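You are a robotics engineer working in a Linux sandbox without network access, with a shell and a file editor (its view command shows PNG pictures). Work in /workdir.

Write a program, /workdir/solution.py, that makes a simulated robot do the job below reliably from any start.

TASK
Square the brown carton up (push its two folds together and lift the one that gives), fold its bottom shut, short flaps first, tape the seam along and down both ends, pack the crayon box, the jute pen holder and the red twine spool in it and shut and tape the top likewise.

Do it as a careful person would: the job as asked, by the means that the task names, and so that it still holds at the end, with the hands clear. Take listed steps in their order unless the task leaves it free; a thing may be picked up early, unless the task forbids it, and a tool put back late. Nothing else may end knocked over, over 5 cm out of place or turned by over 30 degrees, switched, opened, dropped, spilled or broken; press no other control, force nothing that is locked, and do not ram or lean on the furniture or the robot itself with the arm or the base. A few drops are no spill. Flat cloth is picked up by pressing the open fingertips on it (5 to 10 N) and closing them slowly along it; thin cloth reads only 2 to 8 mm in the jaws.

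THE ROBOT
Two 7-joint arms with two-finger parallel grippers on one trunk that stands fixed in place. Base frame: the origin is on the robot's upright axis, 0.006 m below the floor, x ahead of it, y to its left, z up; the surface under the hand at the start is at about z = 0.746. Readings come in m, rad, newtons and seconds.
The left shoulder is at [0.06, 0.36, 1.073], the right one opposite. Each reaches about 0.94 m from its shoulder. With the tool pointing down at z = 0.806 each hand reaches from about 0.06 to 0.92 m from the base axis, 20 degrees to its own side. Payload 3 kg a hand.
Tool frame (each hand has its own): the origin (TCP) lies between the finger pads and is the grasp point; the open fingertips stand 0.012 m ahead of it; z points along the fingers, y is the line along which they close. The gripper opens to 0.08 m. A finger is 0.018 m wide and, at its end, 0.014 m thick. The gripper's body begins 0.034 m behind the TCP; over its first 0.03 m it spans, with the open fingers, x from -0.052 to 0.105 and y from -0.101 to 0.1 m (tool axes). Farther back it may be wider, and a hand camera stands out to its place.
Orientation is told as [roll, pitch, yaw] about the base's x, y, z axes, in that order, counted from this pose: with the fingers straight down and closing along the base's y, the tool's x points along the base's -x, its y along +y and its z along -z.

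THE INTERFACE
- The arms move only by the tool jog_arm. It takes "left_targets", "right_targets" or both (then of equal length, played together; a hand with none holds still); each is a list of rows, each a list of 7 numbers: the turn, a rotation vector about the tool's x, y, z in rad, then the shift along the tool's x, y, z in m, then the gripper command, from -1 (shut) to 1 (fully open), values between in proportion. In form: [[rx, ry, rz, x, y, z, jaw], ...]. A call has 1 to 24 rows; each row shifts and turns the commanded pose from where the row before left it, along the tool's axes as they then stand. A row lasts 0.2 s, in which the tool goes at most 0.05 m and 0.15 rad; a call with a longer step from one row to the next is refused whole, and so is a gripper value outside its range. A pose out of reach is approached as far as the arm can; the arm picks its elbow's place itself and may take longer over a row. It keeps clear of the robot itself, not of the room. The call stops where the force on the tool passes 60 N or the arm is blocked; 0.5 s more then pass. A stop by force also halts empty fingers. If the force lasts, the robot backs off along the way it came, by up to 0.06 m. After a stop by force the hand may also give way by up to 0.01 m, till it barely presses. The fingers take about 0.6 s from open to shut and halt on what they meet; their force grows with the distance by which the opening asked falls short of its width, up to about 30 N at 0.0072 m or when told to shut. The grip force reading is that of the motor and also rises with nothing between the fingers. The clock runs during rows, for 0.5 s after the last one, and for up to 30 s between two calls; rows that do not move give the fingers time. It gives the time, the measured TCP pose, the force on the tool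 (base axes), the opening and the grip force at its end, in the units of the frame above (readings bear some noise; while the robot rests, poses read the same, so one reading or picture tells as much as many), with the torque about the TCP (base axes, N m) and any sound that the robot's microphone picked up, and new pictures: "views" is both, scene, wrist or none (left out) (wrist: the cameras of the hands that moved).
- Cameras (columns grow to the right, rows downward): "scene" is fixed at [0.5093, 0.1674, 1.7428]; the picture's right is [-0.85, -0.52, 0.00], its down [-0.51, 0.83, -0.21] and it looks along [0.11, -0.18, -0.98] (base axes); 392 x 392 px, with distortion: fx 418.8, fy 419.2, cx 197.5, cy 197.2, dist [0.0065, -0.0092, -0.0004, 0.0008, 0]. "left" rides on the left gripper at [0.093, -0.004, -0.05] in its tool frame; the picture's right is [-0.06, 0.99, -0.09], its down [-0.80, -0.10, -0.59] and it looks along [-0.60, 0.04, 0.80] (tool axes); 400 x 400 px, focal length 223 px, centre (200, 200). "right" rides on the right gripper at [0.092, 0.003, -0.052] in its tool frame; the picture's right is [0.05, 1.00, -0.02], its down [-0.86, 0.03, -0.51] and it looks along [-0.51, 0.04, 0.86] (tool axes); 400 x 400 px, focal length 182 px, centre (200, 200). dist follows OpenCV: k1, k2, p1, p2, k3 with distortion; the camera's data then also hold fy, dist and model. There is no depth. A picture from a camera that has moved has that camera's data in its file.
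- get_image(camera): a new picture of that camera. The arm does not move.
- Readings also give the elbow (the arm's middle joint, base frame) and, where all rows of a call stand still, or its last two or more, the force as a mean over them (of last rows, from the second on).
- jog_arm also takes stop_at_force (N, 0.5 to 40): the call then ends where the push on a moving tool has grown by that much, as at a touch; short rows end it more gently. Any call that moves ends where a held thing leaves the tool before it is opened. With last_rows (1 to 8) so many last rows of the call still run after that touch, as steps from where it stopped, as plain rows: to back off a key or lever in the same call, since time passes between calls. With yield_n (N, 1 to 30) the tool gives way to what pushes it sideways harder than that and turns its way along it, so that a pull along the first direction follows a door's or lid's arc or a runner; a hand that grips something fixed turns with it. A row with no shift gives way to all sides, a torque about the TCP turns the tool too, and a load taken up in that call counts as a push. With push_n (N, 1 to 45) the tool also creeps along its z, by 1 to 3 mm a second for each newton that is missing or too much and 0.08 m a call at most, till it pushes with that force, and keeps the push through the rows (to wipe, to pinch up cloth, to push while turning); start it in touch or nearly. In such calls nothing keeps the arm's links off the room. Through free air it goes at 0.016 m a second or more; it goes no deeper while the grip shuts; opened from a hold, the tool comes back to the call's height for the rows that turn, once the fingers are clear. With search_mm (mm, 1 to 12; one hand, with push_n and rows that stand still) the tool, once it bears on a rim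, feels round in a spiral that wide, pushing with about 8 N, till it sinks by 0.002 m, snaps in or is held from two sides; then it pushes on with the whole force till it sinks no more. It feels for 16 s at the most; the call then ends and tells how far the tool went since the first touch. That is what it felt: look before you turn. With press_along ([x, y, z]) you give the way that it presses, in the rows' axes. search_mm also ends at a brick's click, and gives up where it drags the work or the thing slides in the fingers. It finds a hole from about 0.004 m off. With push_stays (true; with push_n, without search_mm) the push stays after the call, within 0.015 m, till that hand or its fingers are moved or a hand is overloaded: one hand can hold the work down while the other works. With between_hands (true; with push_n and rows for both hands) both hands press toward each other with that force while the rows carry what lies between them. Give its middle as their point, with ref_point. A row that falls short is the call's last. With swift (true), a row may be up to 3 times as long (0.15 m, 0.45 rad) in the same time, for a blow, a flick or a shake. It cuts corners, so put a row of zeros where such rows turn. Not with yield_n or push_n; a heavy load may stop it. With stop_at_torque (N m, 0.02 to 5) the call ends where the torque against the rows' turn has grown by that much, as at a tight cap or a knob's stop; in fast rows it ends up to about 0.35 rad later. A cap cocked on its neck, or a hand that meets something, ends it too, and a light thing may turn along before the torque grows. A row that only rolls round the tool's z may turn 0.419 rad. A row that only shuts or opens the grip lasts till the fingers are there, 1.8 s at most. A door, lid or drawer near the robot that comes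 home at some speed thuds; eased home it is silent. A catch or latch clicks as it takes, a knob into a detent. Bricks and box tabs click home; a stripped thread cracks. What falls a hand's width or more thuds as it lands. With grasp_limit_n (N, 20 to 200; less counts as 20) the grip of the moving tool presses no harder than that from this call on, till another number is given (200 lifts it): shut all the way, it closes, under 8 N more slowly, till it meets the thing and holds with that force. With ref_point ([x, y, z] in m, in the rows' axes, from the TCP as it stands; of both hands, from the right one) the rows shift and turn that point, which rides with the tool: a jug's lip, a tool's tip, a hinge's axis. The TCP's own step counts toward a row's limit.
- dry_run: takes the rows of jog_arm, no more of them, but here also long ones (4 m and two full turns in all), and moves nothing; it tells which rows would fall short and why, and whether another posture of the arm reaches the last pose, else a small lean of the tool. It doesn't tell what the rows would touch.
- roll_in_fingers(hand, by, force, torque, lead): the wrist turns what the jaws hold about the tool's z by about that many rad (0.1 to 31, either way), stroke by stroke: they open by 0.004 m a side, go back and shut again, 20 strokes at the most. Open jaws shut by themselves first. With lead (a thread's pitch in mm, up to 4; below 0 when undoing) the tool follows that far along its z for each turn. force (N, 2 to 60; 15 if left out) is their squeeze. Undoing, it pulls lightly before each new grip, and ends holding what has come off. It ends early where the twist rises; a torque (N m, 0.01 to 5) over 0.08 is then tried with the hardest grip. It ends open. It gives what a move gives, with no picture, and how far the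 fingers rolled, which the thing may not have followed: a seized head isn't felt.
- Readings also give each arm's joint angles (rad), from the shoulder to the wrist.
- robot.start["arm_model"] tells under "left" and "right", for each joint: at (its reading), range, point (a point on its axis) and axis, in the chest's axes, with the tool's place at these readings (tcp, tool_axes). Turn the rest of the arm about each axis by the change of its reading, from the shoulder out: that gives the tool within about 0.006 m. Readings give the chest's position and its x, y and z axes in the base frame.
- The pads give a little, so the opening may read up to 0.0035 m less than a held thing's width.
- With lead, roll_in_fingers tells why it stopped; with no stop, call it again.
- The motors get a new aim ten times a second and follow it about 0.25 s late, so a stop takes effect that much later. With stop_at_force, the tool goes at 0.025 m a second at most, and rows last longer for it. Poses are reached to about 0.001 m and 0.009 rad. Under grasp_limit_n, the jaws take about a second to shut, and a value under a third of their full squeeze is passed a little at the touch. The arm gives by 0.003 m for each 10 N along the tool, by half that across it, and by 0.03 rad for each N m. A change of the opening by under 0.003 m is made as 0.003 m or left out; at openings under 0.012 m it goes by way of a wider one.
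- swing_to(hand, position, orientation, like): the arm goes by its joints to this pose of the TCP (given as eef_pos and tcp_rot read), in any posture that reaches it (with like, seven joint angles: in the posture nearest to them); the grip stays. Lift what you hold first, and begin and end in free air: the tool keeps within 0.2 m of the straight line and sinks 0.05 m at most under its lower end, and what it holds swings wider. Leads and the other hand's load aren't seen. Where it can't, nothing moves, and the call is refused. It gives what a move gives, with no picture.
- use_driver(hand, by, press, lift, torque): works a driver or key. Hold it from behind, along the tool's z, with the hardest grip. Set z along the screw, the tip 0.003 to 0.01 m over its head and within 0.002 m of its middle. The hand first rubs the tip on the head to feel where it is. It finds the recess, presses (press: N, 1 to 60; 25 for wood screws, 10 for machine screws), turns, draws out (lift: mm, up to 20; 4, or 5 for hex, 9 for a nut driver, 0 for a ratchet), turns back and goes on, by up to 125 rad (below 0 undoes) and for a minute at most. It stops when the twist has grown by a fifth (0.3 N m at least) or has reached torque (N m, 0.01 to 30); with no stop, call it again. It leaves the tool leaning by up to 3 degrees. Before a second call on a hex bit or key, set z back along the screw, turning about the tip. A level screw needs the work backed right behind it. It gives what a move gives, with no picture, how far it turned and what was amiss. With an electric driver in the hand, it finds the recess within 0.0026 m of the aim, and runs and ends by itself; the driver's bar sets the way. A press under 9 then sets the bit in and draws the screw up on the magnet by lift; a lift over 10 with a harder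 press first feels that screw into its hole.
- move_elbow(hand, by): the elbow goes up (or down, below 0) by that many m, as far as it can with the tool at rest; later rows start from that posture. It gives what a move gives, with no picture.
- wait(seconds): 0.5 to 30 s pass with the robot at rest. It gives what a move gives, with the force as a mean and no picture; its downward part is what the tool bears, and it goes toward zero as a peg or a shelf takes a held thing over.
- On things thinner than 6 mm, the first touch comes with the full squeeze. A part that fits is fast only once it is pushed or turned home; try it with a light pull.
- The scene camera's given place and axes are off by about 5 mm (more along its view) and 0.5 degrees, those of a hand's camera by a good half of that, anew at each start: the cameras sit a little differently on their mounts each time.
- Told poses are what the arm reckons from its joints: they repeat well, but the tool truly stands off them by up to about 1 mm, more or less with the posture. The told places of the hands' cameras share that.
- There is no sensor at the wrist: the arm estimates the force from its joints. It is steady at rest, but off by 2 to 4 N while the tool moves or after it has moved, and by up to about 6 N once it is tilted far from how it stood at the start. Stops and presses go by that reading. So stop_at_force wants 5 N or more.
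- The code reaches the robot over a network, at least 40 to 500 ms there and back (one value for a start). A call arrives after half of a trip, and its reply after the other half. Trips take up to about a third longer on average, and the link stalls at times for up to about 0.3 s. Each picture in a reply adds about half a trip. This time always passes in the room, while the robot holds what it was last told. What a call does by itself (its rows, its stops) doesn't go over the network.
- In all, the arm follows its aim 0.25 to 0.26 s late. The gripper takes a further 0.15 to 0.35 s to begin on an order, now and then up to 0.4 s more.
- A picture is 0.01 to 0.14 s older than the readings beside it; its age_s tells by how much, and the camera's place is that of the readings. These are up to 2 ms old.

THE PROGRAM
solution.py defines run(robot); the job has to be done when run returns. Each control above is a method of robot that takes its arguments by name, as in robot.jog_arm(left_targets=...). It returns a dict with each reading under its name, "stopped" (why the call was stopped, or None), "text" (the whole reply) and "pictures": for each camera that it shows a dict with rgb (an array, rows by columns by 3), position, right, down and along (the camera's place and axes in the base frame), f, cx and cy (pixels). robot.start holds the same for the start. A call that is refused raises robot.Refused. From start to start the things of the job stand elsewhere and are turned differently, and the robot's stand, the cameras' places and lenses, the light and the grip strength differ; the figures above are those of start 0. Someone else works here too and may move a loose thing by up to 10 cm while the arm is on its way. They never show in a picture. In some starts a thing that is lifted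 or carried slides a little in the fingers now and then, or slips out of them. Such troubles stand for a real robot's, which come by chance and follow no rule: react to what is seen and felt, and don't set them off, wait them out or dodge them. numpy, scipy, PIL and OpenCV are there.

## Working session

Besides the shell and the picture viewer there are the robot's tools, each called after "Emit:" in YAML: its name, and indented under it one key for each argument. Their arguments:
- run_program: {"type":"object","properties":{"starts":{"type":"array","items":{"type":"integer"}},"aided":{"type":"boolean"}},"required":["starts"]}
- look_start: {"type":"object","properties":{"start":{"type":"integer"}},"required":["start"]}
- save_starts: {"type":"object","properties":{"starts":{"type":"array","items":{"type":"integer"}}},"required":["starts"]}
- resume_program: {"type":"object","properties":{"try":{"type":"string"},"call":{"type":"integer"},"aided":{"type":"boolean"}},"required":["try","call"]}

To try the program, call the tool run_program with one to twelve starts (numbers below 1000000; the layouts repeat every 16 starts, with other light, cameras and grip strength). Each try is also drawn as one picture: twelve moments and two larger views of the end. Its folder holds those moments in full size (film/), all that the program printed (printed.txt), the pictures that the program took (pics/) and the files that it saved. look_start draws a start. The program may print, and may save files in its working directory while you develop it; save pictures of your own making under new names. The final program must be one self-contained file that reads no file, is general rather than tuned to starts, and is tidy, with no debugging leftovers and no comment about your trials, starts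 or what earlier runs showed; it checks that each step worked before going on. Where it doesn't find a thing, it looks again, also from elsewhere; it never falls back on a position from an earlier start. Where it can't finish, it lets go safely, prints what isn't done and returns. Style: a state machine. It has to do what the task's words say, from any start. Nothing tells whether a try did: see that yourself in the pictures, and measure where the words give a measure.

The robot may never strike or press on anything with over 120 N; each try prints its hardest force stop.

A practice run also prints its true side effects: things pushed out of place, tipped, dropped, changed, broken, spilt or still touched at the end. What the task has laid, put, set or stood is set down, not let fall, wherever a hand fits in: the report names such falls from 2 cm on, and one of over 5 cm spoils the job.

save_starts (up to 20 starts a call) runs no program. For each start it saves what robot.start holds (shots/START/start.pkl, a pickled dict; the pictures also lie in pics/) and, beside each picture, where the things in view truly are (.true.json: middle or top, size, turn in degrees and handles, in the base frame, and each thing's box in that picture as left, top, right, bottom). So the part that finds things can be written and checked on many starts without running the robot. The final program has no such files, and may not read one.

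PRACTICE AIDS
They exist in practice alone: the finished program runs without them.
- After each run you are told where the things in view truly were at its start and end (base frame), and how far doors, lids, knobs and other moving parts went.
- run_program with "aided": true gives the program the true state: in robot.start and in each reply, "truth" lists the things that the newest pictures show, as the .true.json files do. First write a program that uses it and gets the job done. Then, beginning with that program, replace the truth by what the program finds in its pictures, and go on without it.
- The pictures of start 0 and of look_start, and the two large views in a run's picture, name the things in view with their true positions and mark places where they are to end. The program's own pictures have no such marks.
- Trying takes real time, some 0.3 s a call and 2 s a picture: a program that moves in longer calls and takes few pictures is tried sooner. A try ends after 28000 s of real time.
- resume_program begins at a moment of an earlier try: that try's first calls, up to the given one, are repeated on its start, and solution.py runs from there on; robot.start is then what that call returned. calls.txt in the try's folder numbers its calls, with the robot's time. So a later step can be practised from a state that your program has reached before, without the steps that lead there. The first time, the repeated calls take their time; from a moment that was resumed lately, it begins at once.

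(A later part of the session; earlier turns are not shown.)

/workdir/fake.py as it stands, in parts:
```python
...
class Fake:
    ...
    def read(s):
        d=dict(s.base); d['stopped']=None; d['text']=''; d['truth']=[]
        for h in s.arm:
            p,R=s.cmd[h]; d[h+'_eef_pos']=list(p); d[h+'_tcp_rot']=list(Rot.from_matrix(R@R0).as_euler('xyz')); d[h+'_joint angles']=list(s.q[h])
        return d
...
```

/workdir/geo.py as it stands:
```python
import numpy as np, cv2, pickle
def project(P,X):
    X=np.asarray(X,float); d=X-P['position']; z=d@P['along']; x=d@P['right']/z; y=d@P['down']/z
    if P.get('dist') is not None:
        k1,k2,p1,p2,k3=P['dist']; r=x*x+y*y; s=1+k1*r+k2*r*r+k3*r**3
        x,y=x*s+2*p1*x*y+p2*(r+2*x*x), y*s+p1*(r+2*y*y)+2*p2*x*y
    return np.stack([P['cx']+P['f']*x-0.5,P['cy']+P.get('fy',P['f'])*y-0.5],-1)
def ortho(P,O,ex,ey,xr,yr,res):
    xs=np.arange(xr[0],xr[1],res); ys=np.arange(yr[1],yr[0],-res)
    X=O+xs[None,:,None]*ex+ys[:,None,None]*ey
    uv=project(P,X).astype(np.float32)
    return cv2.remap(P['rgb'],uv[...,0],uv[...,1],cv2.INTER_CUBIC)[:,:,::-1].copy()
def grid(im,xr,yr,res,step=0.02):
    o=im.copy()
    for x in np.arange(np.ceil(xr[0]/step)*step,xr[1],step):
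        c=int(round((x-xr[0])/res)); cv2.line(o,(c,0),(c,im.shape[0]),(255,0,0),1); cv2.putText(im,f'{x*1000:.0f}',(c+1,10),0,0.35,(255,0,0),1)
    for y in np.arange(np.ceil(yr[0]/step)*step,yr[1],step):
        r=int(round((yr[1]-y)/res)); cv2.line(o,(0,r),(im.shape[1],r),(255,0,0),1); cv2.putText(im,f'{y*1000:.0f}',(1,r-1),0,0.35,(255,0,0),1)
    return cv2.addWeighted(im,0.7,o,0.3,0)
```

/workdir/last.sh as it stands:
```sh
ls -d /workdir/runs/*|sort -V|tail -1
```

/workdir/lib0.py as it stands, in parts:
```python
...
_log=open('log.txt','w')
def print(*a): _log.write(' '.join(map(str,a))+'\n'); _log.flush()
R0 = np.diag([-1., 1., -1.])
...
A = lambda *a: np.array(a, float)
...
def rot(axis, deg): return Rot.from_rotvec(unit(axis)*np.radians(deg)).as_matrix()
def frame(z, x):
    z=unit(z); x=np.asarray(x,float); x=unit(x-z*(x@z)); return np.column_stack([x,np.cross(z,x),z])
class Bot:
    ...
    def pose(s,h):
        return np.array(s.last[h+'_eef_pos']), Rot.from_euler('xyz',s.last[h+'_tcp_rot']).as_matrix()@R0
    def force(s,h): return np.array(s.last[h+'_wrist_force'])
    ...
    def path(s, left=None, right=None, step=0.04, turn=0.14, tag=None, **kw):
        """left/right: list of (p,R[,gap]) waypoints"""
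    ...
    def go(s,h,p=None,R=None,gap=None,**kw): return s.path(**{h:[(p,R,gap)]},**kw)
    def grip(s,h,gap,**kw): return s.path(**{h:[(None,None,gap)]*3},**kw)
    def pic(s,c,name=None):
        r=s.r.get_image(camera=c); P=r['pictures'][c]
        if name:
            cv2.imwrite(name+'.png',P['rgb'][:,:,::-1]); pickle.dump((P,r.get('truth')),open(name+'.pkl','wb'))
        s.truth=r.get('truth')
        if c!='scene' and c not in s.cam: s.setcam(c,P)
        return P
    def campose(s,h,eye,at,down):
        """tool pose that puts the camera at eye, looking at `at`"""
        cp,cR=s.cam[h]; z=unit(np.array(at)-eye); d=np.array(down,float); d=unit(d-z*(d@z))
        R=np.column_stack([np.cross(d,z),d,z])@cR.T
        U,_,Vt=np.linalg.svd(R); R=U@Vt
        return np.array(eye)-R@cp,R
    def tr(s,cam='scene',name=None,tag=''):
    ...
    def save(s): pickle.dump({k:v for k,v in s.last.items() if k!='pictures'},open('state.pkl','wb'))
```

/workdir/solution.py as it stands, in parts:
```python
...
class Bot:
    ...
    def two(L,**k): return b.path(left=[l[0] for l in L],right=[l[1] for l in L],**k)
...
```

View /workdir/v/a.png

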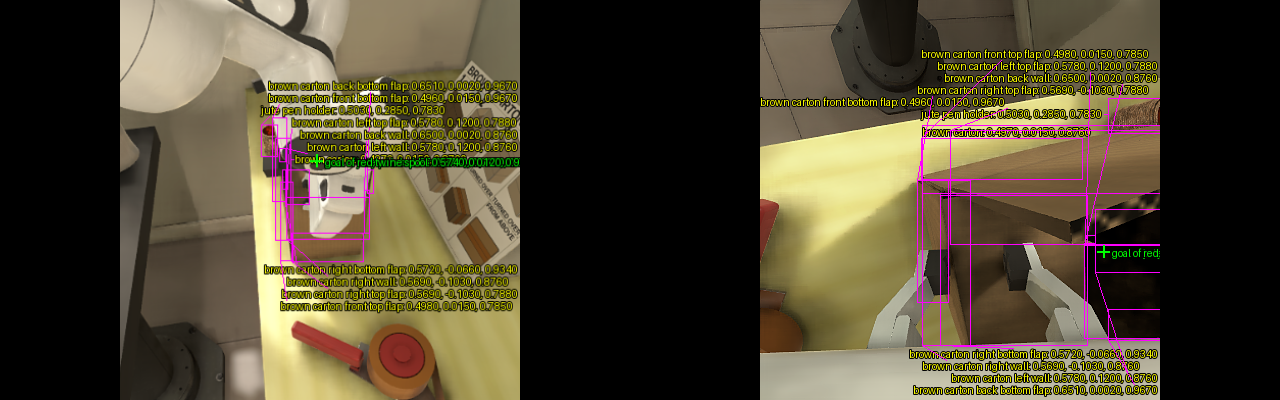

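```bash
cd /workdir
cat > lib1.py <<'E'
def tips(gap,which=(-1,1)):
    return np.array([[x,s*y,0.012] for s in which for x in(-0.009,0.009) for y in(gap/2,gap/2+0.014)])
def touch(R,gap,pt,m,finger=0):
    """TCP so that fingertip `finger` (+-1, 0: both) is over pt and just touches the plane with normal m"""
    T=tips(gap,(finger,) if finger else (-1,1))@R.T; c=T.mean(0)
    return (pt-c+m*((c-T)@m).max(),R,gap)
Bot.two=lambda b,L,**k: b.path(left=[l[0] for l in L],right=[l[1] for l in L],**k)
X=A(1,0,0); Y=A(0,1,0)
def lean(n,deg,x): k=np.radians(deg); return frame(-Z*np.cos(k)-n*np.sin(k),x)
def box(b):
    T=b.tr(None); t=T['brown carton']; a=np.radians(t['yaw']); u=A(np.cos(a),np.sin(a),0); v=np.cross(Z,u)
    return np.array(t['centre'])+v*0.077,u,v
E
cat > e1.py <<'E'
def run(robot):
    b=Bot(robot); zt=0.747
    b.two([((b.cmd['left'][0]+Z*0.1+Y*0.05,None),(b.cmd['right'][0]+Z*0.1-Y*0.05,None)),((A(0.55,0.33,1.1),R0),(A(0.5,-0.2,1.1),R0))],tag='up')
    c,u,v=box(b); c[2]=0.929
    R=frame(-Z,-u); g=c-v*0.077+Z*0.06
    b.path(right=[(g+Z*0.08,R,0.05),(g,R)]); b.grip('right',0,tag='pinch'); b.tr(None)
    c2=A(0.60,0.03,0.929); ang=-np.degrees(np.arctan2(u[1],u[0]))
    b.path(right=[(c+(c2-c)*f+rot(Z,ang*f)@(g-c),rot(Z,ang*f)@R) for f in np.linspace(0.1,1,10)],turn=0.1,tag='yawed'); b.tr(None)
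    b.grip('right',0.05); b.go('right',b.cmd['right'][0]+Z*0.08)
    c,u,v=box(b); c[2]=0.929
    def long(s,th,r,al,off=0,gap=0.06):
        n=s*v; t=np.radians(th); R=lean(n,al,n)
        d=Z*np.cos(t)-n*np.sin(t); m=n*np.cos(t)+Z*np.sin(t)
        return touch(R,gap,c+n*0.077+d*r+m*(0.002+off),m)
    S=lambda *a,**k:(long(1,*a,**k),long(-1,*a,**k))
    b.two([S(0,0.14,35,0.04),S(0,0.055,35,0.02)],tag='pre');b.tr(None)
    for th in (15,30,45,60,75,90):
        r=b.two([S(th,0.055-0.015*th/90,35)],step=0.004,tag=str(th));b.tr(None)
        if r['stopped'] or np.linalg.norm(b.force('left'))>25: break
    b.save()
E
cat lib0.py lib1.py e1.py > solution.py
```

```text
(no output)
```

Emit:
resume_program:
  try: "021_start1"
  call: 30
  aided: true

```text
start 1: the program ran to its end; ended at 103 s after 9 calls; force stops 2, the hardest at 65 N; side effects: carton back bottom is still touched; carton front bottom is still touched; picture: runs/022_start1/film.png
truly, at the start (base frame, m): brown carton middle [0.614, 0.016, 0.749], turned -86.0 degrees; crayon box middle [0.757, 0.284, 0.76], turned -97.0 degrees; brown carton inside top [0.567, 0.013, 0.825], turned -86.0 degrees; jute pen holder middle [0.503, 0.285, 0.783], turned 88.0 degrees; red twine spool middle [0.667, 0.366, 0.768], turned -141.0 degrees; brown carton back bottom flap middle [0.534, -0.14, 0.758], turned to 0.0 degrees (shut 90.0, open 0.0); brown carton front bottom flap middle [0.523, 0.01, 0.749], turned to 0.0 degrees (shut 90.0, open 0.0); brown carton left bottom flap middle [0.524, 0.045, 0.755], turned to 0.0 degrees (shut 90.0, open 0.0); brown carton right bottom flap middle [0.54, -0.174, 0.751], turned to -0.0 degrees (shut 90.0, open 0.0); brown carton back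 wall middle [0.625, -0.133, 0.758], turned to 178.0 degrees (shut 90.0, open 0.0); brown carton left wall middle [0.611, 0.051, 0.755], turned to 2.0 degrees (shut 90.0, open 0.0); brown carton right wall middle [0.627, -0.168, 0.751], turned to 2.0 degrees (shut 90.0, open 0.0); brown carton back top flap middle [0.716, -0.127, 0.758], turned to 0.0 degrees (shut 90.0, open 0.0); brown carton front top flap middle [0.705, 0.023, 0.749], turned to 0.0 degrees (shut 90.0, open 0.0); brown carton left top flap middle [0.699, 0.058, 0.755], turned to 0.0 degrees (shut 90.0, open 0.0); brown carton right top flap middle [0.714, -0.162, 0.751], turned to -0.0 degrees (shut 90.0, open 0.0)
truly, at the end (base frame, m): brown carton middle [0.609, -0.048, 0.876], turned 0.0 degrees; jute pen holder middle [0.503, 0.285, 0.783], turned 88.0 degrees; brown carton front bottom flap middle [0.609, -0.046, 0.967], turned to 3.4 degrees (shut 90.0, open 0.0); brown carton back bottom flap middle [0.61, 0.103, 0.967], turned to 3.5 degrees (shut 90.0, open 0.0); brown carton back wall middle [0.61, 0.105, 0.876], turned to 90.1 degrees (shut 90.0, open 0.0); brown carton left bottom flap middle [0.522, 0.029, 0.955], turned to 39.4 degrees (shut 90.0, open 0.0); brown carton left wall middle [0.498, 0.029, 0.876], turned to 89.9 degrees (shut 90.0, open 0.0); brown carton front top flap middle [0.609, -0.048, 0.785], turned to 0.8 degrees (shut 90.0, open 0.0); brown carton back top flap middle [0.61, 0.105, 0.785], turned to 0.8 degrees (shut 90.0, open 0.0); brown carton left top flap middle [0.498, 0.029, 0.789], turned to 0.0 degrees (shut 90.0, open 0.0); brown carton right top flap middle [0.721, 0.028, 0.789], turned to -0.0 degrees (shut 90.0, open 0.0); carton leaflet middle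 [0.928, -0.021, 0.88], turned -90.0 degrees; red tape gun middle [0.602, -0.341, 0.776], turned -38.0 degrees
truly, parts that move: brown carton back bottom flap turns from 90 (shut) to 0 (open) degrees: 0 at the start, -1.4 to 3.5 on the way, 3.5 at the end; brown carton front bottom flap turns from 90 (shut) to 0 (open) degrees: 0 at the start, -1.3 to 3.4 on the way, 3.4 at the end; brown carton left bottom flap turns from 90 (shut) to 0 (open) degrees: 0 at the start, 0 to 72 on the way, 39.4 at the end; brown carton right bottom flap turns from 90 (shut) to 0 (open) degrees: -0 at the start, -0 to 76.8 on the way, 40.7 at the end; brown carton back wall turns from 90 (shut) to 0 (open) degrees: 178 at the start, 87.2 to 178 on the way, 90.1 at the end; brown carton left wall turns from 90 (shut) to 0 (open) degrees: 2 at the start, 2 to 92.8 on the way, 89.9 at the end; brown carton right wall turns from 90 (shut) to 0 (open) degrees: 2 at the start, 2 to 92.8 on the way, 89.9 at the end; brown carton back top flap turns from 90 (shut) to 0 (open) degrees: 0 at the start, 0 to 6.2 on the way, 0.8 at the end
```

```bash
cd /workdir && cut -c1-330 $(./last.sh)/log.txt; tail -3 runs/021_start1/calls.txt
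```

```text
[up] t=80  | l 550,331,1098 e=0,1,-2 r=0 F=2,-1,1 g=27 | r 499,-200,1096 e=-1,0,-4 r=0 F=1,2,0 g=30 
 T  BB=-1 FB=-1 LB=39 RB=41 BT=2 FT=2 LW=87 RW=87 carton:495,16,876 yaw -92.0 tilt 90
[pinch] t=87  | r 495,17,985 e=0,1,-4 r=0 F=0,-1,1 g=3 
 T  BB=-1 LB=39 RB=41 BT=2 FT=2 LW=86 RW=86 carton:495,16,876 yaw -92.0 tilt 90
[yawed] t=92  | r 600,-47,986 e=0,0,-3 r=0 F=0,0,1 g=3 
 T  BB=-1 LB=39 RB=41 BT=1 FT=1 LW=85 RW=85 carton:600,-48,876 yaw 0.0 tilt 90
 T  BB=-1 FB=-1 LB=39 RB=41 BT=1 FT=1 LW=85 RW=85 carton:600,-48,876 yaw 0.0 tilt 90
[pre] t=98  | l 600,142,992 e=0,0,-2 r=1 F=0,0,1 g=60 | r 600,-84,990 e=0,0,-4 r=0 F=0,0,-1 g=60 
 T  BB=-1 FB=-1 LB=39 RB=41 BT=1 FT=1 LW=85 RW=85 carton:600,-48,876 yaw 0.0 tilt 90
[15] t=101  | l 602,118,990 e=2,11,-1 r=1 F=0,23,1 g=60 | r 603,-60,989 e=3,-11,-2 r=1 F=-3,-24,-1 g=60 
 T  BB=3 FB=3 LB=39 RB=41 BT=1 LW=90 RW=90 carton:609,-48,876 yaw 0.0 tilt 90
[30] t=102  | l 606,118,986 e=6,25,1 r=1 F=0,51,4 g=60 | r 606,-60,985 e=7,-25,0 r=1 F=0,-49,2 g=60 
 T  BB=4 FB=3 LB=39 RB=41 BT=1 FT=1 LW=90 RW=90 carton:609,-48,876 yaw 0.0 tilt 90
28 75.4 s get_image
29 77.4 s jog_arm
30 77.6 s get_image
```

```bash
cd /workdir && cp e1.py e_long0.py
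cat > e1.py <<'E'
def run(robot):
    b=Bot(robot)
    zt=0.747; c=A(0.564,0.010,0.925); a=np.radians(-91); u=A(np.cos(a),np.sin(a),0); v=np.cross(Z,u)
    def short(s,th,r,al,off=0,be=25,gap=0.06):
        n=s*u; t=np.radians(th)
        R=rot(u,-be)@lean(n,al,-v)
        d=Z*np.cos(t)-n*np.sin(t); m=n*np.cos(t)+Z*np.sin(t)
        return touch(R,gap,c+n*0.112-v*0.035+d*r+m*(0.002+off),m,s)
    S=lambda *a,**k:(short(-1,*a,**k),short(1,*a,**k))
    b.two([((b.cmd['left'][0]-u*0.03+Z*0.1,None),(b.cmd['right'][0]+u*0.03+Z*0.1,None)),S(0,0.07,45,0.04),S(0,0.055,40,0.01)],tag='pre');b.tr(None)
    b.two([S(0,0.055,40),S(15,0.054,40),S(30,0.052,38),S(45,0.05,35),S(60,0.046,32),S(75,0.042,28),S(90,0.036,20)],step=0.006,tag='90');b.tr(name='s0')
    b.two([S(75,0.042,28),S(60,0.046,32),S(45,0.05,35),S(30,0.052,38)],step=0.006,tag='30');b.tr(None)
    b.two([S(45,0.05,35),S(60,0.046,32),S(75,0.042,28),S(90,0.036,20),S(105,0.03,18),S(120,0.027,16)],step=0.006,tag='120');b.tr(None)
    b.two([S(105,0.03,18),S(90,0.036,20),S(75,0.042,28),S(60,0.046,32),S(45,0.05,35)],step=0.006,tag='45');b.tr(None)
    b.two([S(60,0.046,32),S(75,0.042,28),S(90,0.036,20),S(105,0.03,18),S(120,0.027,16),S(135,0.027,14)],step=0.006,tag='135');b.tr(None)
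    b.two([S(145,0.027,12)],step=0.003,tag='145');b.tr(None)
    b.two([S(155,0.027,12)],step=0.003,tag='155');b.tr(None)
    b.two([S(135,0.027,14),S(105,0.03,18),S(90,0.036,20),S(75,0.042,28),S(60,0.046,32),S(45,0.05,35)],step=0.006,tag='45');b.tr(None)
    b.two([S(90,0.03,25,0.12)],tag='up');b.tr(name='s2')
    b.save()
E
cat lib0.py lib1.py e1.py > solution.py
```

```text
(no output)
```

Emit:
resume_program:
  try: "020_start1"
  call: 20
  aided: true

```text
start 1: the program ran to its end; ended at 84 s after 12 calls; force stops 1, the hardest at 62 N; side effects: none; picture: runs/023_start1/film.png
truly, at the start (base frame, m): brown carton middle [0.614, 0.016, 0.749], turned -86.0 degrees; crayon box middle [0.757, 0.284, 0.76], turned -97.0 degrees; brown carton inside top [0.567, 0.013, 0.825], turned -86.0 degrees; jute pen holder middle [0.503, 0.285, 0.783], turned 88.0 degrees; red twine spool middle [0.667, 0.366, 0.768], turned -141.0 degrees; brown carton back bottom flap middle [0.534, -0.14, 0.758], turned to 0.0 degrees (shut 90.0, open 0.0); brown carton front bottom flap middle [0.523, 0.01, 0.749], turned to 0.0 degrees (shut 90.0, open 0.0); brown carton left bottom flap middle [0.524, 0.045, 0.755], turned to 0.0 degrees (shut 90.0, open 0.0); brown carton right bottom flap middle [0.54, -0.174, 0.751], turned to -0.0 degrees (shut 90.0, open 0.0); brown carton back wall middle [0.625, -0.133, 0.758], turned to 178.0 degrees (shut 90.0, open 0.0); brown carton left wall middle [0.611, 0.051, 0.755], turned to 2.0 degrees (shut 90.0, open 0.0); brown carton right wall middle [0.627, -0.168, 0.751], turned to 2.0 degrees (shut 90.0, open 0.0); brown carton back top flap middle [0.716, -0.127, 0.758], turned to 0.0 degrees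 (shut 90.0, open 0.0); brown carton front top flap middle [0.705, 0.023, 0.749], turned to 0.0 degrees (shut 90.0, open 0.0); brown carton left top flap middle [0.699, 0.058, 0.755], turned to 0.0 degrees (shut 90.0, open 0.0); brown carton right top flap middle [0.714, -0.162, 0.751], turned to -0.0 degrees (shut 90.0, open 0.0)
truly, at the end (base frame, m): brown carton middle [0.489, 0.014, 0.876], turned -92.0 degrees; crayon box middle [0.757, 0.284, 0.76], turned -97.0 degrees; brown carton inside top [0.566, 0.012, 0.923], turned -92.0 degrees; jute pen holder middle [0.503, 0.285, 0.783], turned 88.0 degrees; red twine spool middle [0.667, 0.366, 0.768], turned -141.0 degrees; brown carton right bottom flap middle [0.565, -0.078, 0.952], turned to 45.3 degrees (shut 90.0, open 0.0); brown carton left bottom flap middle [0.566, 0.091, 0.952], turned to 45.1 degrees (shut 90.0, open 0.0); brown carton front bottom flap middle [0.488, 0.014, 0.967], turned to -1.4 degrees (shut 90.0, open 0.0); brown carton right wall middle [0.562, -0.105, 0.876], turned to 85.6 degrees (shut 90.0, open 0.0); brown carton left wall middle [0.569, 0.118, 0.876], turned to 85.6 degrees (shut 90.0, open 0.0); brown carton back bottom flap middle [0.643, -0.002, 0.967], turned to -1.5 degrees (shut 90.0, open 0.0); brown carton back wall middle [0.642, -0.001, 0.876], turned to 94.4 degrees (shut 90.0, open 0.0); brown carton right top flap middle [0.562, -0.105, 0.789], turned to -0.0 degrees (shut 90.0, open 0.0); brown carton left top flap middle [0.569, 0.118, 0.789], turned to 0.0 degrees (shut 90.0, open 0.0); brown carton front top flap middle [0.49, 0.014, 0.785], turned to 1.9 degrees (shut 90.0, open 0.0); brown carton back top flap middle [0.642, -0.001, 0.785], turned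 to -0.1 degrees (shut 90.0, open 0.0)
truly, parts that move: brown carton back bottom flap turns from 90 (shut) to 0 (open) degrees: 0 at the start, -6.3 to 0 on the way, -1.5 at the end; brown carton front bottom flap turns from 90 (shut) to 0 (open) degrees: 0 at the start, -6.6 to 0 on the way, -1.4 at the end; brown carton left bottom flap turns from 90 (shut) to 0 (open) degrees: 0 at the start, 0 to 84.2 on the way, 45.1 at the end; brown carton right bottom flap turns from 90 (shut) to 0 (open) degrees: -0 at the start, -0 to 82.6 on the way, 45.3 at the end; brown carton back wall turns from 90 (shut) to 0 (open) degrees: 178 at the start, 87.2 to 178 on the way, 94.4 at the end; brown carton left wall turns from 90 (shut) to 0 (open) degrees: 2 at the start, 2 to 92.8 on the way, 85.6 at the end; brown carton right wall turns from 90 (shut) to 0 (open) degrees: 2 at the start, 2 to 92.8 on the way, 85.6 at the end; brown carton back top flap turns from 90 (shut) to 0 (open) degrees: 0 at the start, -0.1 to 6.2 on the way, -0.1 at the end
```

```bash
cd /workdir && cut -c1-330 $(./last.sh)/log.txt
```

```text
[pre] t=59  | l 525,176,967 e=0,-1,0 r=0 F=1,0,1 g=60 | r 519,-155,966 e=-1,0,-1 r=0 F=-1,-2,-2 g=60 
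 T  LW=93 RW=93
[90] t=64  | l 530,124,934 e=0,-2,3 r=1 F=-2,-1,8 g=60 | r 526,-104,935 e=-1,1,3 r=1 F=-1,1,3 g=60 
 T s0 LB=84 RB=83 BT=1 LW=88 RW=88 carton:487,14,876 yaw -92.0 tilt 90
[30] t=66  | l 525,138,961 e=0,-1,0 r=0 F=0,0,2 g=60 | r 520,-118,961 e=-1,0,0 r=0 F=-1,1,-2 g=60 
 T  LB=42 RB=42 BT=1 LW=87 RW=87 carton:487,15,876 yaw -92.0 tilt 90
[120] t=70  | l 535,128,936 e=3,-5,15 r=3 F=1,-10,35 g=63 | r 530,-108,936 e=2,4,15 r=3 F=-2,12,30 g=63 
 T  BB=-3 FB=-3 LB=79 RB=79 BT=4 FT=-2 LW=87 RW=87 carton:491,15,876 yaw -92.0 tilt 90
[45] t=73  | l 527,129,954 e=1,0,0 r=0 F=0,0,1 g=60 | r 522,-109,954 e=0,-1,0 r=0 F=-2,1,-4 g=60 
 T  BB=-1 FB=-2 LB=45 RB=44 BT=1 FT=1 LW=86 RW=86 carton:487,15,876 yaw -92.0 tilt 90
[135] t=76  | l 538,129,938 e=5,-6,22 r=4 F=2,-12,48 g=64 | r 532,-109,938 e=4,5,22 r=4 F=-3,12,42 g=63 
 T  BB=-6 FB=-6 LB=77 RB=77 BT=5 FT=-3 LW=86 RW=86 carton:492,15,876 yaw -92.0 tilt 90
[145] t=77  | l 539,130,938 e=6,-8,25 r=5 F=3,-15,56 g=65 | r 534,-110,938 e=5,6,25 r=5 F=-1,13,49 g=64 
 T  BB=-6 FB=-7 LB=78 RB=77 BT=6 FT=-4 LW=86 RW=86 carton:494,15,876 yaw -92.0 tilt 90
[155] t=78 stopped in row 2 (left hand): the force on the tool passed its limit at 62 N (the readings | l 543,132,939 e=10,-9,31 r=6 F=1,5,6 g=70 | r 536,-110,939 e=8,9,31 r=6 F=-2,0,2 g=60 
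 T  BB=-1 FB=-1 LB=74 RB=75 BT=6 FT=-1 LW=87 RW=87 carton:494,14,876 yaw -92.0 tilt 90
[45] t=82  | l 525,127,952 e=-1,-2,-3 r=1 F=1,0,2 g=60 | r 522,-107,952 e=0,1,-3 r=1 F=0,0,-4 g=60 
 T  BB=-2 FB=-1 LB=49 RB=49 FT=2 LW=86 RW=86 carton:489,14,876 yaw -92.0 tilt 90
[up] t=84  | l 528,127,1047 e=-1,-4,-3 r=1 F=0,0,0 g=60 | r 525,-108,1046 e=0,2,-3 r=1 F=0,1,-3 g=60 
 T s2 BB=-2 FB=-1 LB=45 RB=45 FT=2 LW=86 RW=86 carton:489,14,876 yaw -92.0 tilt 90
```

```bash
cd /workdir
cat > e1.py <<'E'
def run(robot):
    b=Bot(robot)
    p=A(0.55,0.18,0.92)
    for i,(x,cx) in enumerate(((-X,0.02),(Y,0),(X,0.02))):
        R=frame(-Z,x); at=p+R@A(cx,0,-0.09)
        b.path(left=[(p,R,0.08 if i!=2 else 0)],right=[b.campose('right',at-Y*0.27,at,-Z)],tag='v')
        P=b.pic('right'); pickle.dump((P,b.pose('left')),open(f'h{i}.pkl','wb'))
E
cat lib0.py lib1.py e1.py > solution.py; python3 fake.py 1 2>/dev/null
```

```text
 1 | l [0.55 0.18 0.92] err 0 marg 0.72(q4) q6min 0.68 low 1.02 q=[ 0.2  0.2  0.2  2.3 -0.   0.7  0.4] | r [0.54 0.   0.97] err 0 marg 0.81(q4) q6min 0.92 low 0.91 q=[0.  0.8 0.3 2.1 1.9 1.9 0.2]
 2 | l [0.55 0.18 0.92] err 0 marg 0.72(q4) q6min 0.68 low 1.02 q=[ 0.1  0.2  0.3  2.3 -0.1  0.7 -1.2] | r [0.56 0.   0.97] err 0 marg 0.92(q2) q6min 1.83 low 0.91 q=[-0.1  0.8  0.4  2.   1.9  1.8  0.2]
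 3 | l [0.55 0.18 0.92] err 0 marg 0.72(q4) q6min 0.68 low 1.02 q=[-0.1  0.2  0.4  2.3 -0.1  0.7 -2.7] | r [0.58 0.   0.97] err 0 marg 0.87(q2) q6min 1.78 low 0.91 q=[-0.1  0.9  0.5  2.   1.8  1.8  0.2]
```

Emit:
run_program:
  starts: [1]
  aided: true

```text
start 1: the program ran to its end; ended at 12 s after 6 calls; force stops 0; side effects: none; picture: runs/024_start1/film.png
truly, at the start (base frame, m): brown carton middle [0.614, 0.016, 0.749], turned -86.0 degrees; crayon box middle [0.757, 0.284, 0.76], turned -97.0 degrees; brown carton inside top [0.567, 0.013, 0.825], turned -86.0 degrees; jute pen holder middle [0.503, 0.285, 0.783], turned 88.0 degrees; red twine spool middle [0.667, 0.366, 0.768], turned -141.0 degrees; brown carton back bottom flap middle [0.534, -0.14, 0.758], turned to 0.0 degrees (shut 90.0, open 0.0); brown carton front bottom flap middle [0.523, 0.01, 0.749], turned to 0.0 degrees (shut 90.0, open 0.0); brown carton left bottom flap middle [0.524, 0.045, 0.755], turned to 0.0 degrees (shut 90.0, open 0.0); brown carton right bottom flap middle [0.54, -0.174, 0.751], turned to -0.0 degrees (shut 90.0, open 0.0); brown carton back wall middle [0.625, -0.133, 0.758], turned to 178.0 degrees (shut 90.0, open 0.0); brown carton left wall middle [0.611, 0.051, 0.755], turned to 2.0 degrees (shut 90.0, open 0.0); brown carton right wall middle [0.627, -0.168, 0.751], turned to 2.0 degrees (shut 90.0, open 0.0); brown carton back top flap middle [0.716, -0.127, 0.758], turned to 0.0 degrees (shut 90.0, open 0.0); brown carton front top flap middle [0.705, 0.023, 0.749], turned to 0.0 degrees (shut 90.0, open 0.0); brown carton left top flap middle [0.699, 0.058, 0.755], turned to 0.0 degrees (shut 90.0, open 0.0); brown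 carton right top flap middle [0.714, -0.162, 0.751], turned to -0.0 degrees (shut 90.0, open 0.0)
truly, at the end (base frame, m): brown carton middle [0.614, 0.016, 0.749], turned -86.0 degrees; crayon box middle [0.757, 0.284, 0.76], turned -97.0 degrees; brown carton inside top [0.567, 0.013, 0.825], turned -86.0 degrees; jute pen holder middle [0.503, 0.285, 0.783], turned 88.0 degrees; red twine spool middle [0.667, 0.366, 0.768], turned -141.0 degrees; brown carton left bottom flap middle [0.524, 0.045, 0.755], turned to 0.0 degrees (shut 90.0, open 0.0); brown carton left wall middle [0.611, 0.051, 0.755], turned to 2.0 degrees (shut 90.0, open 0.0); brown carton front bottom flap middle [0.523, 0.01, 0.749], turned to 0.0 degrees (shut 90.0, open 0.0); brown carton left top flap middle [0.699, 0.058, 0.755], turned to 0.0 degrees (shut 90.0, open 0.0); brown carton back wall middle [0.625, -0.133, 0.758], turned to 178.0 degrees (shut 90.0, open 0.0); brown carton front top flap middle [0.705, 0.023, 0.749], turned to 0.0 degrees (shut 90.0, open 0.0); brown carton back bottom flap middle [0.534, -0.14, 0.758], turned to 0.0 degrees (shut 90.0, open 0.0); brown carton right wall middle [0.627, -0.168, 0.751], turned to 2.0 degrees (shut 90.0, open 0.0); brown carton right bottom flap middle [0.54, -0.174, 0.751], turned to -0.0 degrees (shut 90.0, open 0.0); brown carton back top flap middle [0.716, -0.127, 0.758], turned to 0.0 degrees (shut 90.0, open 0.0); brown carton right top flap middle [0.714, -0.162, 0.751], turned to -0.0 degrees (shut 90.0, open 0.0)
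truly, parts that move: brown carton back bottom flap turns from 90 (shut) to 0 (open) degrees: 0 at the start, 0 to 0 on the way, 0 at the end; brown carton front bottom flap turns from 90 (shut) to 0 (open) degrees: 0 at the start, 0 to 0 on the way, 0 at the end; brown carton left bottom flap turns from 90 (shut) to 0 (open) degrees: 0 at the start, 0 to 0 on the way, 0 at the end; brown carton right bottom flap turns from 90 (shut) to 0 (open) degrees: -0 at the start, -0 to -0 on the way, -0 at the end; brown carton back wall turns from 90 (shut) to 0 (open) degrees: 178 at the start, 178 to 178 on the way, 178 at the end; brown carton left wall turns from 90 (shut) to 0 (open) degrees: 2 at the start, 2 to 2 on the way, 2 at the end; brown carton right wall turns from 90 (shut) to 0 (open) degrees: 2 at the start, 2 to 2 on the way, 2 at the end; brown carton back top flap turns from 90 (shut) to 0 (open) degrees: 0 at the start, 0 to 0 on the way, 0 at the end
```

```bash
cd /workdir && R=$(./last.sh); cat $R/log.txt; python3 - <<E
from geo import *
ims=[]
for i in range(2):
    P,(p,R)=pickle.load(open('$R/h%d.pkl'%i,'rb')); P={k:(np.array(v) if k in('position','right','down','along') else v) for k,v in P.items()}
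    ex=R[:,0] if i!=1 else R[:,1]; xr=(-0.12,0.13); yr=(-0.03,0.27)
    ims.append(grid(ortho(P,p,ex,-R[:,2],xr,yr,0.0005),xr,yr,0.0005))
cv2.imwrite('v/a.png',np.hstack(ims))
E
```

```text
[v] t=4  | l 550,180,918 e=0,0,-2 r=0 F=1,-1,1 g=80 | r 537,2,972 e=0,0,0 r=0 F=0,-2,-2 g=80 
[v] t=8  | l 551,181,919 e=1,1,-1 r=1 F=0,1,2 g=80 | r 558,3,972 e=1,0,0 r=0 F=-3,-2,-3 g=80 
[v] t=11  | l 550,180,919 e=0,0,-1 r=0 F=1,-1,1 g=0 | r 578,2,972 e=1,0,0 r=0 F=-2,-1,-4 g=80 
```

View /workdir/v/a.png

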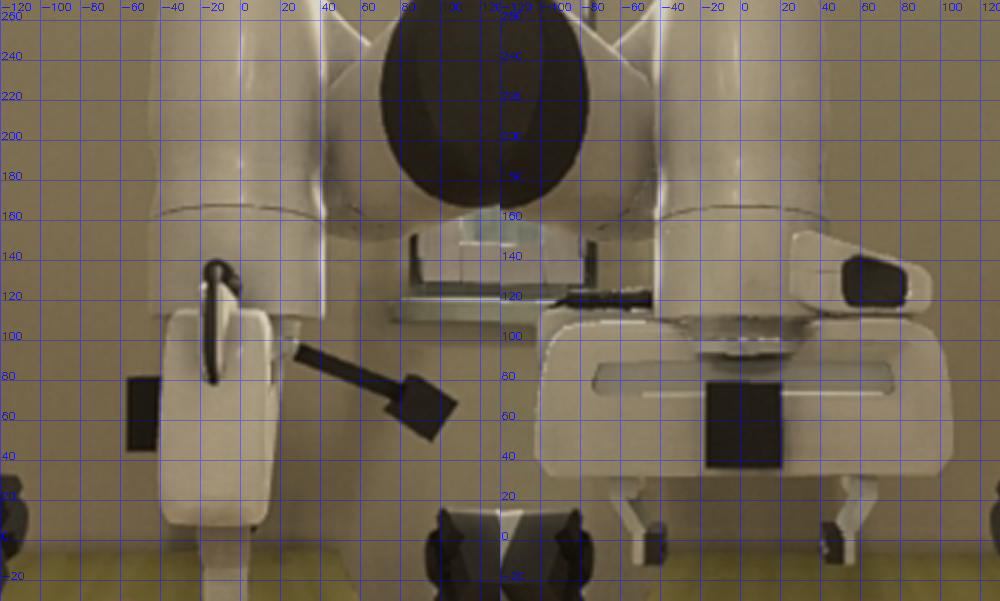

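```bash
cd /workdir && cat >> lib1.py <<'E'
def _bx(x0,x1,y0,y1,z0,z1,d=0.003):
    g=[np.linspace(a,b,max(2,int((b-a)/d)+1)) for a,b in((x0,x1),(y0,y1),(z0,z1))]; P=np.stack(np.meshgrid(*g,indexing='ij'),-1)
    m=np.ones(P.shape[:3],bool); m[1:-1,1:-1,1:-1]=False; return P[m]
def _cyl(r,z0,z1): return np.array([[r*np.cos(a),r*np.sin(a),z] for a in np.arange(0,6.28,0.1) for z in np.arange(z0,z1,0.004)])
_H={'palm':np.vstack([_bx(-.02,.02,-.101,.101,-.07,-.034),_bx(-.022,.022,-.1,.1,-.105,-.07),_cyl(.032,-.112,-.05)]),'block':_bx(-.055,-.025,-.016,.016,-.079,-.043),
 'cam':_bx(-.0135,.0135,-.017,.017,-.0135,.0135)@rot(Y,-34).T+A(.09,0,-.064),'rod':np.linspace([.027,0,-.089],[.078,0,-.068],20),'wrist':np.vstack([_cyl(.045,-.27,-.11),_bx(-.02,.02,.04,.095,-.145,-.112)])}
def handpts(gap):
    H=dict(_H)
    for s in(-1,1):
        f=np.vstack([_bx(-.009,.009,gap/2,gap/2+.014,-.007,.012),_bx(-.01,.01,gap/2+.012,gap/2+.027,-.034,-.022)]); H['f+' if s>0 else 'f-']=f*A(1,s,1)
    return H
def panels(c,u,v,w,ang,low=(0,0,0,0)):
    """c centre of walls, w up; ang: flaps at +w end (-u,+u,-v,+v)"""
    P={}
    for i,(n,a,e,h,hl) in enumerate(((-u,v,.112,.049,.072),(u,v,.112,.049,.072),(-v,u,.077,.053,.11),(v,u,.077,.053,.11))):
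        nm='-+'[i%2]+'uv'[i//2]; P['W'+nm]=(c+n*e,np.column_stack([a,w,n]),A(hl+.002,h,.002))
        for s,an in((1,ang),(-1,low)):
            t=np.radians(an[i]); d=s*w*np.cos(t)-n*np.sin(t); P[('F' if s>0 else 'f')+nm]=(c+n*e+s*w*h+d*.038,np.column_stack([a,d,np.cross(a,d)]),A(hl,.038,.002))
    return P
def clash(W,P,thr=0.006,zt=None):
    p,R,gap=W; o=[]
    for n,q in handpts(gap).items():
        q=p+q@R.T
        for m,(c,Rp,h) in P.items():
            e=np.abs((q-c)@Rp)-h; d=(np.linalg.norm(np.maximum(e,0),axis=1)+np.minimum(e.max(1),0)).min()
            if d<thr: o.append(f'{n}/{m}:{d*1000:.0f}')
        if zt and q[:,2].min()-zt<thr: o.append(f'{n}/table:{(q[:,2].min()-zt)*1000:.0f}')
    return ' '.join(o)
E
cat > t.py <<'E'
exec(open('lib0.py').read().replace("def print(","def _p(")); exec(open('lib1.py').read())
c=A(0.564,0.010,0.925); u=-Y; v=X
def short(s,th,r,al,off=0,ga=30,gap=0.06,vo=0.0):
    n=s*u; t=np.radians(th)
    R=rot(np.cross(Z,n),al)@rot(Z,s*ga)@frame(-Z,-v)
    d=Z*np.cos(t)-n*np.sin(t); m=n*np.cos(t)+Z*np.sin(t)
    return touch(R,gap,c+n*0.112+v*vo+d*r+m*(0.002+off),m,s)
for ga,vo in((20,0),(30,0),(30,-0.01),(40,0)):
  print(ga,vo)
  for a in [(0,0.055,40),(45,0.05,35),(90,0.036,25),(120,0.03,20),(135,0.03,20),(150,0.03,10)]:
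    W=short(1,*a,ga=ga,vo=vo); q=np.vstack(list(handpts(0.06).values()))@W[1].T+W[0]
    print('  ',a,clash(W,panels(c-Z*.049,u,v,Z,(a[0],a[0],0,0)),0.01),'mid %.0f'%(((q-c)@u).min()*1000))
E
python3 t.py
```

```text
20 0
   (0, 0.055, 40) f+/F+u:0 mid 100
   (45, 0.05, 35) f+/F+u:0 mid 51
   (90, 0.036, 25) f+/F+u:-0 mid 35
   (120, 0.03, 20) f+/F+u:0 mid 34
   (135, 0.03, 20) f+/F+u:0 mid 36
   (150, 0.03, 10) f+/W+u:10 f+/F+u:-0 mid 29
30 0
   (0, 0.055, 40) f+/F+u:0 mid 102
   (45, 0.05, 35) f+/F+u:0 mid 52
   (90, 0.036, 25) block/F+v:4 f+/F+u:0 mid 36
   (120, 0.03, 20) block/F+v:4 f+/F+u:0 mid 35
   (135, 0.03, 20) block/F+v:5 f+/F+u:-0 mid 37
   (150, 0.03, 10) block/F+v:3 f+/W+u:10 f+/F+u:0 mid 30
30 -0.01
   (0, 0.055, 40) f+/F+u:0 mid 102
   (45, 0.05, 35) f+/F+u:0 mid 52
   (90, 0.036, 25) f+/F+u:0 mid 36
   (120, 0.03, 20) f+/F+u:0 mid 35
   (135, 0.03, 20) f+/F+u:-0 mid 37
   (150, 0.03, 10) f+/W+u:10 f+/F+u:0 mid 30
40 0
   (0, 0.055, 40) f+/F+u:0 mid 105
   (45, 0.05, 35) block/F+v:4 f-/F+u:10 f+/F+u:0 mid 55
   (90, 0.036, 25) block/F+v:-1 f-/W+u:3 f-/F+u:9 f+/F+u:0 mid 39
   (120, 0.03, 20) block/F+v:-1 f-/W+u:10 f+/F+u:-0 mid 38
   (135, 0.03, 20) block/F+v:-1 f+/F+u:0 mid 40
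   (150, 0.03, 10) block/F+v:-1 f+/W+u:10 f+/F+u:0 mid 33
```

```bash
cd /workdir
cat > e1.py <<'E'
def run(robot):
    b=Bot(robot)
    zt=0.747; c=A(0.564,0.010,0.925); a=np.radians(-91); u=A(np.cos(a),np.sin(a),0); v=np.cross(Z,u)
    def short(s,th,r,al,off=0,ga=22,gap=0.06,vo=-0.004):
        n=s*u; t=np.radians(th)
        R=rot(np.cross(Z,n),al)@rot(Z,s*ga)@frame(-Z,-v)
        d=Z*np.cos(t)-n*np.sin(t); m=n*np.cos(t)+Z*np.sin(t)
        return touch(R,gap,c+n*0.112+v*vo+d*r+m*(0.002+off),m,s)
    S=lambda *a,**k:(short(-1,*a,**k),short(1,*a,**k))
    b.two([((b.cmd['left'][0]-u*0.03+Z*0.1,None),(b.cmd['right'][0]+u*0.03+Z*0.1,None)),S(0,0.07,45,0.04),S(0,0.055,40,0.01)],tag='pre');b.tr(None)
    b.two([S(0,0.055,40),S(15,0.054,40),S(30,0.052,38),S(45,0.05,35),S(60,0.046,32),S(75,0.042,28),S(90,0.036,20)],step=0.006,tag='90');b.tr(None)
    b.two([S(105,0.032,20),S(120,0.03,20)],step=0.006,tag='120');b.tr(None)
    b.two([S(105,0.032,20),S(90,0.036,20),S(75,0.042,28),S(60,0.046,32),S(45,0.05,35)],step=0.006,tag='45');b.tr(None)
    b.two([S(60,0.046,32),S(75,0.042,28),S(90,0.036,20),S(105,0.032,20),S(120,0.03,20),S(135,0.03,20)],step=0.006,tag='135');b.tr(None)
    for th in (145,155,165):
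        b.two([S(th,0.03,12)],step=0.003,tag=str(th));b.tr(None)
    b.two([S(135,0.03,20),S(105,0.03,18),S(90,0.036,20),S(75,0.042,28),S(60,0.046,32),S(45,0.05,35)],step=0.006,tag='45');b.tr(None)
    b.two([S(90,0.03,25,0.12)],tag='up');b.tr(name='s2')
    b.save()
E
cat lib0.py lib1.py e1.py > solution.py
```

```text
(no output)
```

Emit:
resume_program:
  try: "020_start1"
  call: 20
  aided: true

```text
start 1: the program ran to its end; ended at 80 s after 11 calls; force stops 0; side effects: none; picture: runs/025_start1/film.png
truly, at the start (base frame, m): brown carton middle [0.614, 0.016, 0.749], turned -86.0 degrees; crayon box middle [0.757, 0.284, 0.76], turned -97.0 degrees; brown carton inside top [0.567, 0.013, 0.825], turned -86.0 degrees; jute pen holder middle [0.503, 0.285, 0.783], turned 88.0 degrees; red twine spool middle [0.667, 0.366, 0.768], turned -141.0 degrees; brown carton back bottom flap middle [0.534, -0.14, 0.758], turned to 0.0 degrees (shut 90.0, open 0.0); brown carton front bottom flap middle [0.523, 0.01, 0.749], turned to 0.0 degrees (shut 90.0, open 0.0); brown carton left bottom flap middle [0.524, 0.045, 0.755], turned to 0.0 degrees (shut 90.0, open 0.0); brown carton right bottom flap middle [0.54, -0.174, 0.751], turned to -0.0 degrees (shut 90.0, open 0.0); brown carton back wall middle [0.625, -0.133, 0.758], turned to 178.0 degrees (shut 90.0, open 0.0); brown carton left wall middle [0.611, 0.051, 0.755], turned to 2.0 degrees (shut 90.0, open 0.0); brown carton right wall middle [0.627, -0.168, 0.751], turned to 2.0 degrees (shut 90.0, open 0.0); brown carton back top flap middle [0.716, -0.127, 0.758], turned to 0.0 degrees (shut 90.0, open 0.0); brown carton front top flap middle [0.705, 0.023, 0.749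], turned to 0.0 degrees (shut 90.0, open 0.0); brown carton left top flap middle [0.699, 0.058, 0.755], turned to 0.0 degrees (shut 90.0, open 0.0); brown carton right top flap middle [0.714, -0.162, 0.751], turned to -0.0 degrees (shut 90.0, open 0.0)
truly, at the end (base frame, m): brown carton middle [0.487, 0.014, 0.876], turned -92.0 degrees; brown carton inside top [0.564, 0.012, 0.923], turned -92.0 degrees; jute pen holder middle [0.503, 0.285, 0.783], turned 88.0 degrees; red twine spool middle [0.667, 0.366, 0.768], turned -141.0 degrees; brown carton right bottom flap middle [0.563, -0.065, 0.929], turned to 84.4 degrees (shut 90.0, open 0.0); brown carton left bottom flap middle [0.565, 0.083, 0.929], turned to 84.1 degrees (shut 90.0, open 0.0); brown carton back bottom flap middle [0.641, 0.005, 0.967], turned to 0.0 degrees (shut 90.0, open 0.0); brown carton front bottom flap middle [0.487, 0.014, 0.967], turned to 0.0 degrees (shut 90.0, open 0.0); brown carton right wall middle [0.561, -0.102, 0.876], turned to 88.3 degrees (shut 90.0, open 0.0); brown carton left wall middle [0.567, 0.121, 0.876], turned to 88.3 degrees (shut 90.0, open 0.0); brown carton back wall middle [0.641, 0.005, 0.876], turned to 91.7 degrees (shut 90.0, open 0.0); brown carton right top flap middle [0.561, -0.102, 0.789], turned to -0.0 degrees (shut 90.0, open 0.0); brown carton left top flap middle [0.567, 0.121, 0.789], turned to 0.0 degrees (shut 90.0, open 0.0); brown carton back top flap middle [0.64, 0.005, 0.785], turned to 0.4 degrees (shut 90.0, open 0.0); brown carton front top flap middle [0.488, 0.014, 0.785], turned to 0.8 degrees (shut 90.0, open 0.0); red tape gun middle [0.602, -0.341, 0.776], turned -38.0 degrees
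truly, parts that move: brown carton back bottom flap turns from 90 (shut) to 0 (open) degrees: 0 at the start, 0 to 0 on the way, 0 at the end; brown carton front bottom flap turns from 90 (shut) to 0 (open) degrees: 0 at the start, 0 to 0 on the way, 0 at the end; brown carton left bottom flap turns from 90 (shut) to 0 (open) degrees: 0 at the start, 0 to 160 on the way, 84.1 at the end; brown carton right bottom flap turns from 90 (shut) to 0 (open) degrees: -0 at the start, -0 to 159.4 on the way, 84.4 at the end; brown carton back wall turns from 90 (shut) to 0 (open) degrees: 178 at the start, 87.2 to 178 on the way, 91.7 at the end; brown carton left wall turns from 90 (shut) to 0 (open) degrees: 2 at the start, 2 to 92.8 on the way, 88.3 at the end; brown carton right wall turns from 90 (shut) to 0 (open) degrees: 2 at the start, 2 to 92.8 on the way, 88.3 at the end; brown carton back top flap turns from 90 (shut) to 0 (open) degrees: 0 at the start, 0 to 0.9 on the way, 0.4 at the end
```

```bash
cd /workdir && cut -c1-330 $(./last.sh)/log.txt
```

```text
[pre] t=60  | l 576,175,967 e=0,0,0 r=0 F=1,0,2 g=60 | r 570,-156,967 e=0,0,0 r=0 F=-1,-1,-1 g=60 
 T  LW=93 RW=93
[90] t=64  | l 577,121,933 e=1,-1,3 r=1 F=3,-2,5 g=60 | r 572,-101,932 e=0,1,2 r=1 F=0,2,8 g=60 
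 T  LB=83 RB=84 BT=1 LW=90 RW=90
[120] t=66  | l 576,124,920 e=0,-3,3 r=1 F=0,-5,7 g=61 | r 572,-106,920 e=0,2,2 r=1 F=-1,4,7 g=61 
 T  LB=110 RB=112 BT=1 LW=90 RW=90
[45] t=69  | l 576,124,952 e=0,0,-1 r=0 F=0,0,-1 g=60 | r 572,-105,953 e=0,0,0 r=0 F=1,0,-2 g=60 
 T  LB=56 RB=56 BT=1 LW=89 RW=89
[135] t=72  | l 577,128,914 e=1,-1,3 r=1 F=0,-1,8 g=60 | r 572,-109,914 e=0,1,2 r=0 F=-2,2,6 g=60 
 T  LB=128 RB=129 BT=1 LW=89 RW=89
[145] t=73  | l 576,130,913 e=0,-2,1 r=1 F=2,-6,4 g=60 | r 572,-111,914 e=0,1,2 r=1 F=0,4,4 g=60 
 T  LB=138 RB=139 BT=1 LW=89 RW=89
[155] t=74  | l 576,133,909 e=0,-2,2 r=0 F=-1,-4,6 g=60 | r 572,-114,909 e=0,1,2 r=0 F=0,5,4 g=60 
 T  LB=148 RB=149 BT=1 LW=89 RW=89
[165] t=75  | l 577,137,904 e=1,-2,1 r=0 F=0,-3,4 g=60 | r 572,-117,905 e=0,2,1 r=0 F=0,4,5 g=60 
 T  LB=160 RB=159 BT=1 LW=89 RW=89
[45] t=78  | l 576,124,952 e=0,0,-1 r=0 F=1,0,-1 g=60 | r 572,-105,953 e=0,-1,-1 r=0 F=0,1,-4 g=60 
 T  LB=84 RB=84 LW=88 RW=88
[up] t=80  | l 576,128,1047 e=0,0,0 r=0 F=1,-1,0 g=60 | r 572,-110,1046 e=0,-2,-1 r=1 F=0,0,0 g=60 
 T s2 LB=84 RB=84 FT=1 LW=88 RW=88 carton:487,14,876 yaw -92.0 tilt 90
```

```bash
cd /workdir && cp e1.py e_short.py
cat > e1.py <<'E'
def run(robot):
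    b=Bot(robot); zt=0.747
    b.two([((A(0.55,0.33,1.1),R0),(A(0.5,-0.2,1.1),R0))],tag='up')
    c,u,v=box(b); c[2]=0.929
    R=frame(-Z,-u); g=c-v*0.077+Z*0.06
    b.path(right=[(g+Z*0.08,R,0.05),(g,R)]); b.grip('right',0,tag='pinch')
    c2=A(0.60,0.03,0.929); ang=-np.degrees(np.arctan2(u[1],u[0]))
    b.path(right=[(c+(c2-c)*f+rot(Z,ang*f)@(g-c),rot(Z,ang*f)@R) for f in np.linspace(0.1,1,10)],turn=0.1,tag='yawed')
    b.grip('right',0.05); b.go('right',b.cmd['right'][0]+Z*0.08)
    c,u,v=box(b); c[2]=0.929
    def long(s,th,r,al,off=0,gap=0.06):
        n=s*v; t=np.radians(th); R=lean(n,al,n)
        d=Z*np.cos(t)-n*np.sin(t); m=n*np.cos(t)+Z*np.sin(t)
        return touch(R,gap,c+n*0.077+d*r+m*(0.002+off),m)
    S=lambda *a,**k:(long(1,*a,**k),long(-1,*a,**k))
    b.two([S(0,0.14,35,0.04),S(0,0.055,35,0.02)],tag='pre');b.tr(None)
    for th in (15,30,45,60,75,90,96):
        r=b.two([S(th,0.055-0.015*th/90,35)],step=0.004,tag=str(th));b.tr(None)
        if r['stopped'] or np.linalg.norm(b.force('left'))>30: break
    b.pic('scene','s0')
    b.two([S(th,0.055-0.015*th/90,35) for th in (75,60,45,30)]+[S(0,0.14,35,0.04)],step=0.01,tag='off');b.tr(None)
    b.save()
E
cat lib0.py lib1.py e1.py > solution.py
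```

```text
(no output)
```

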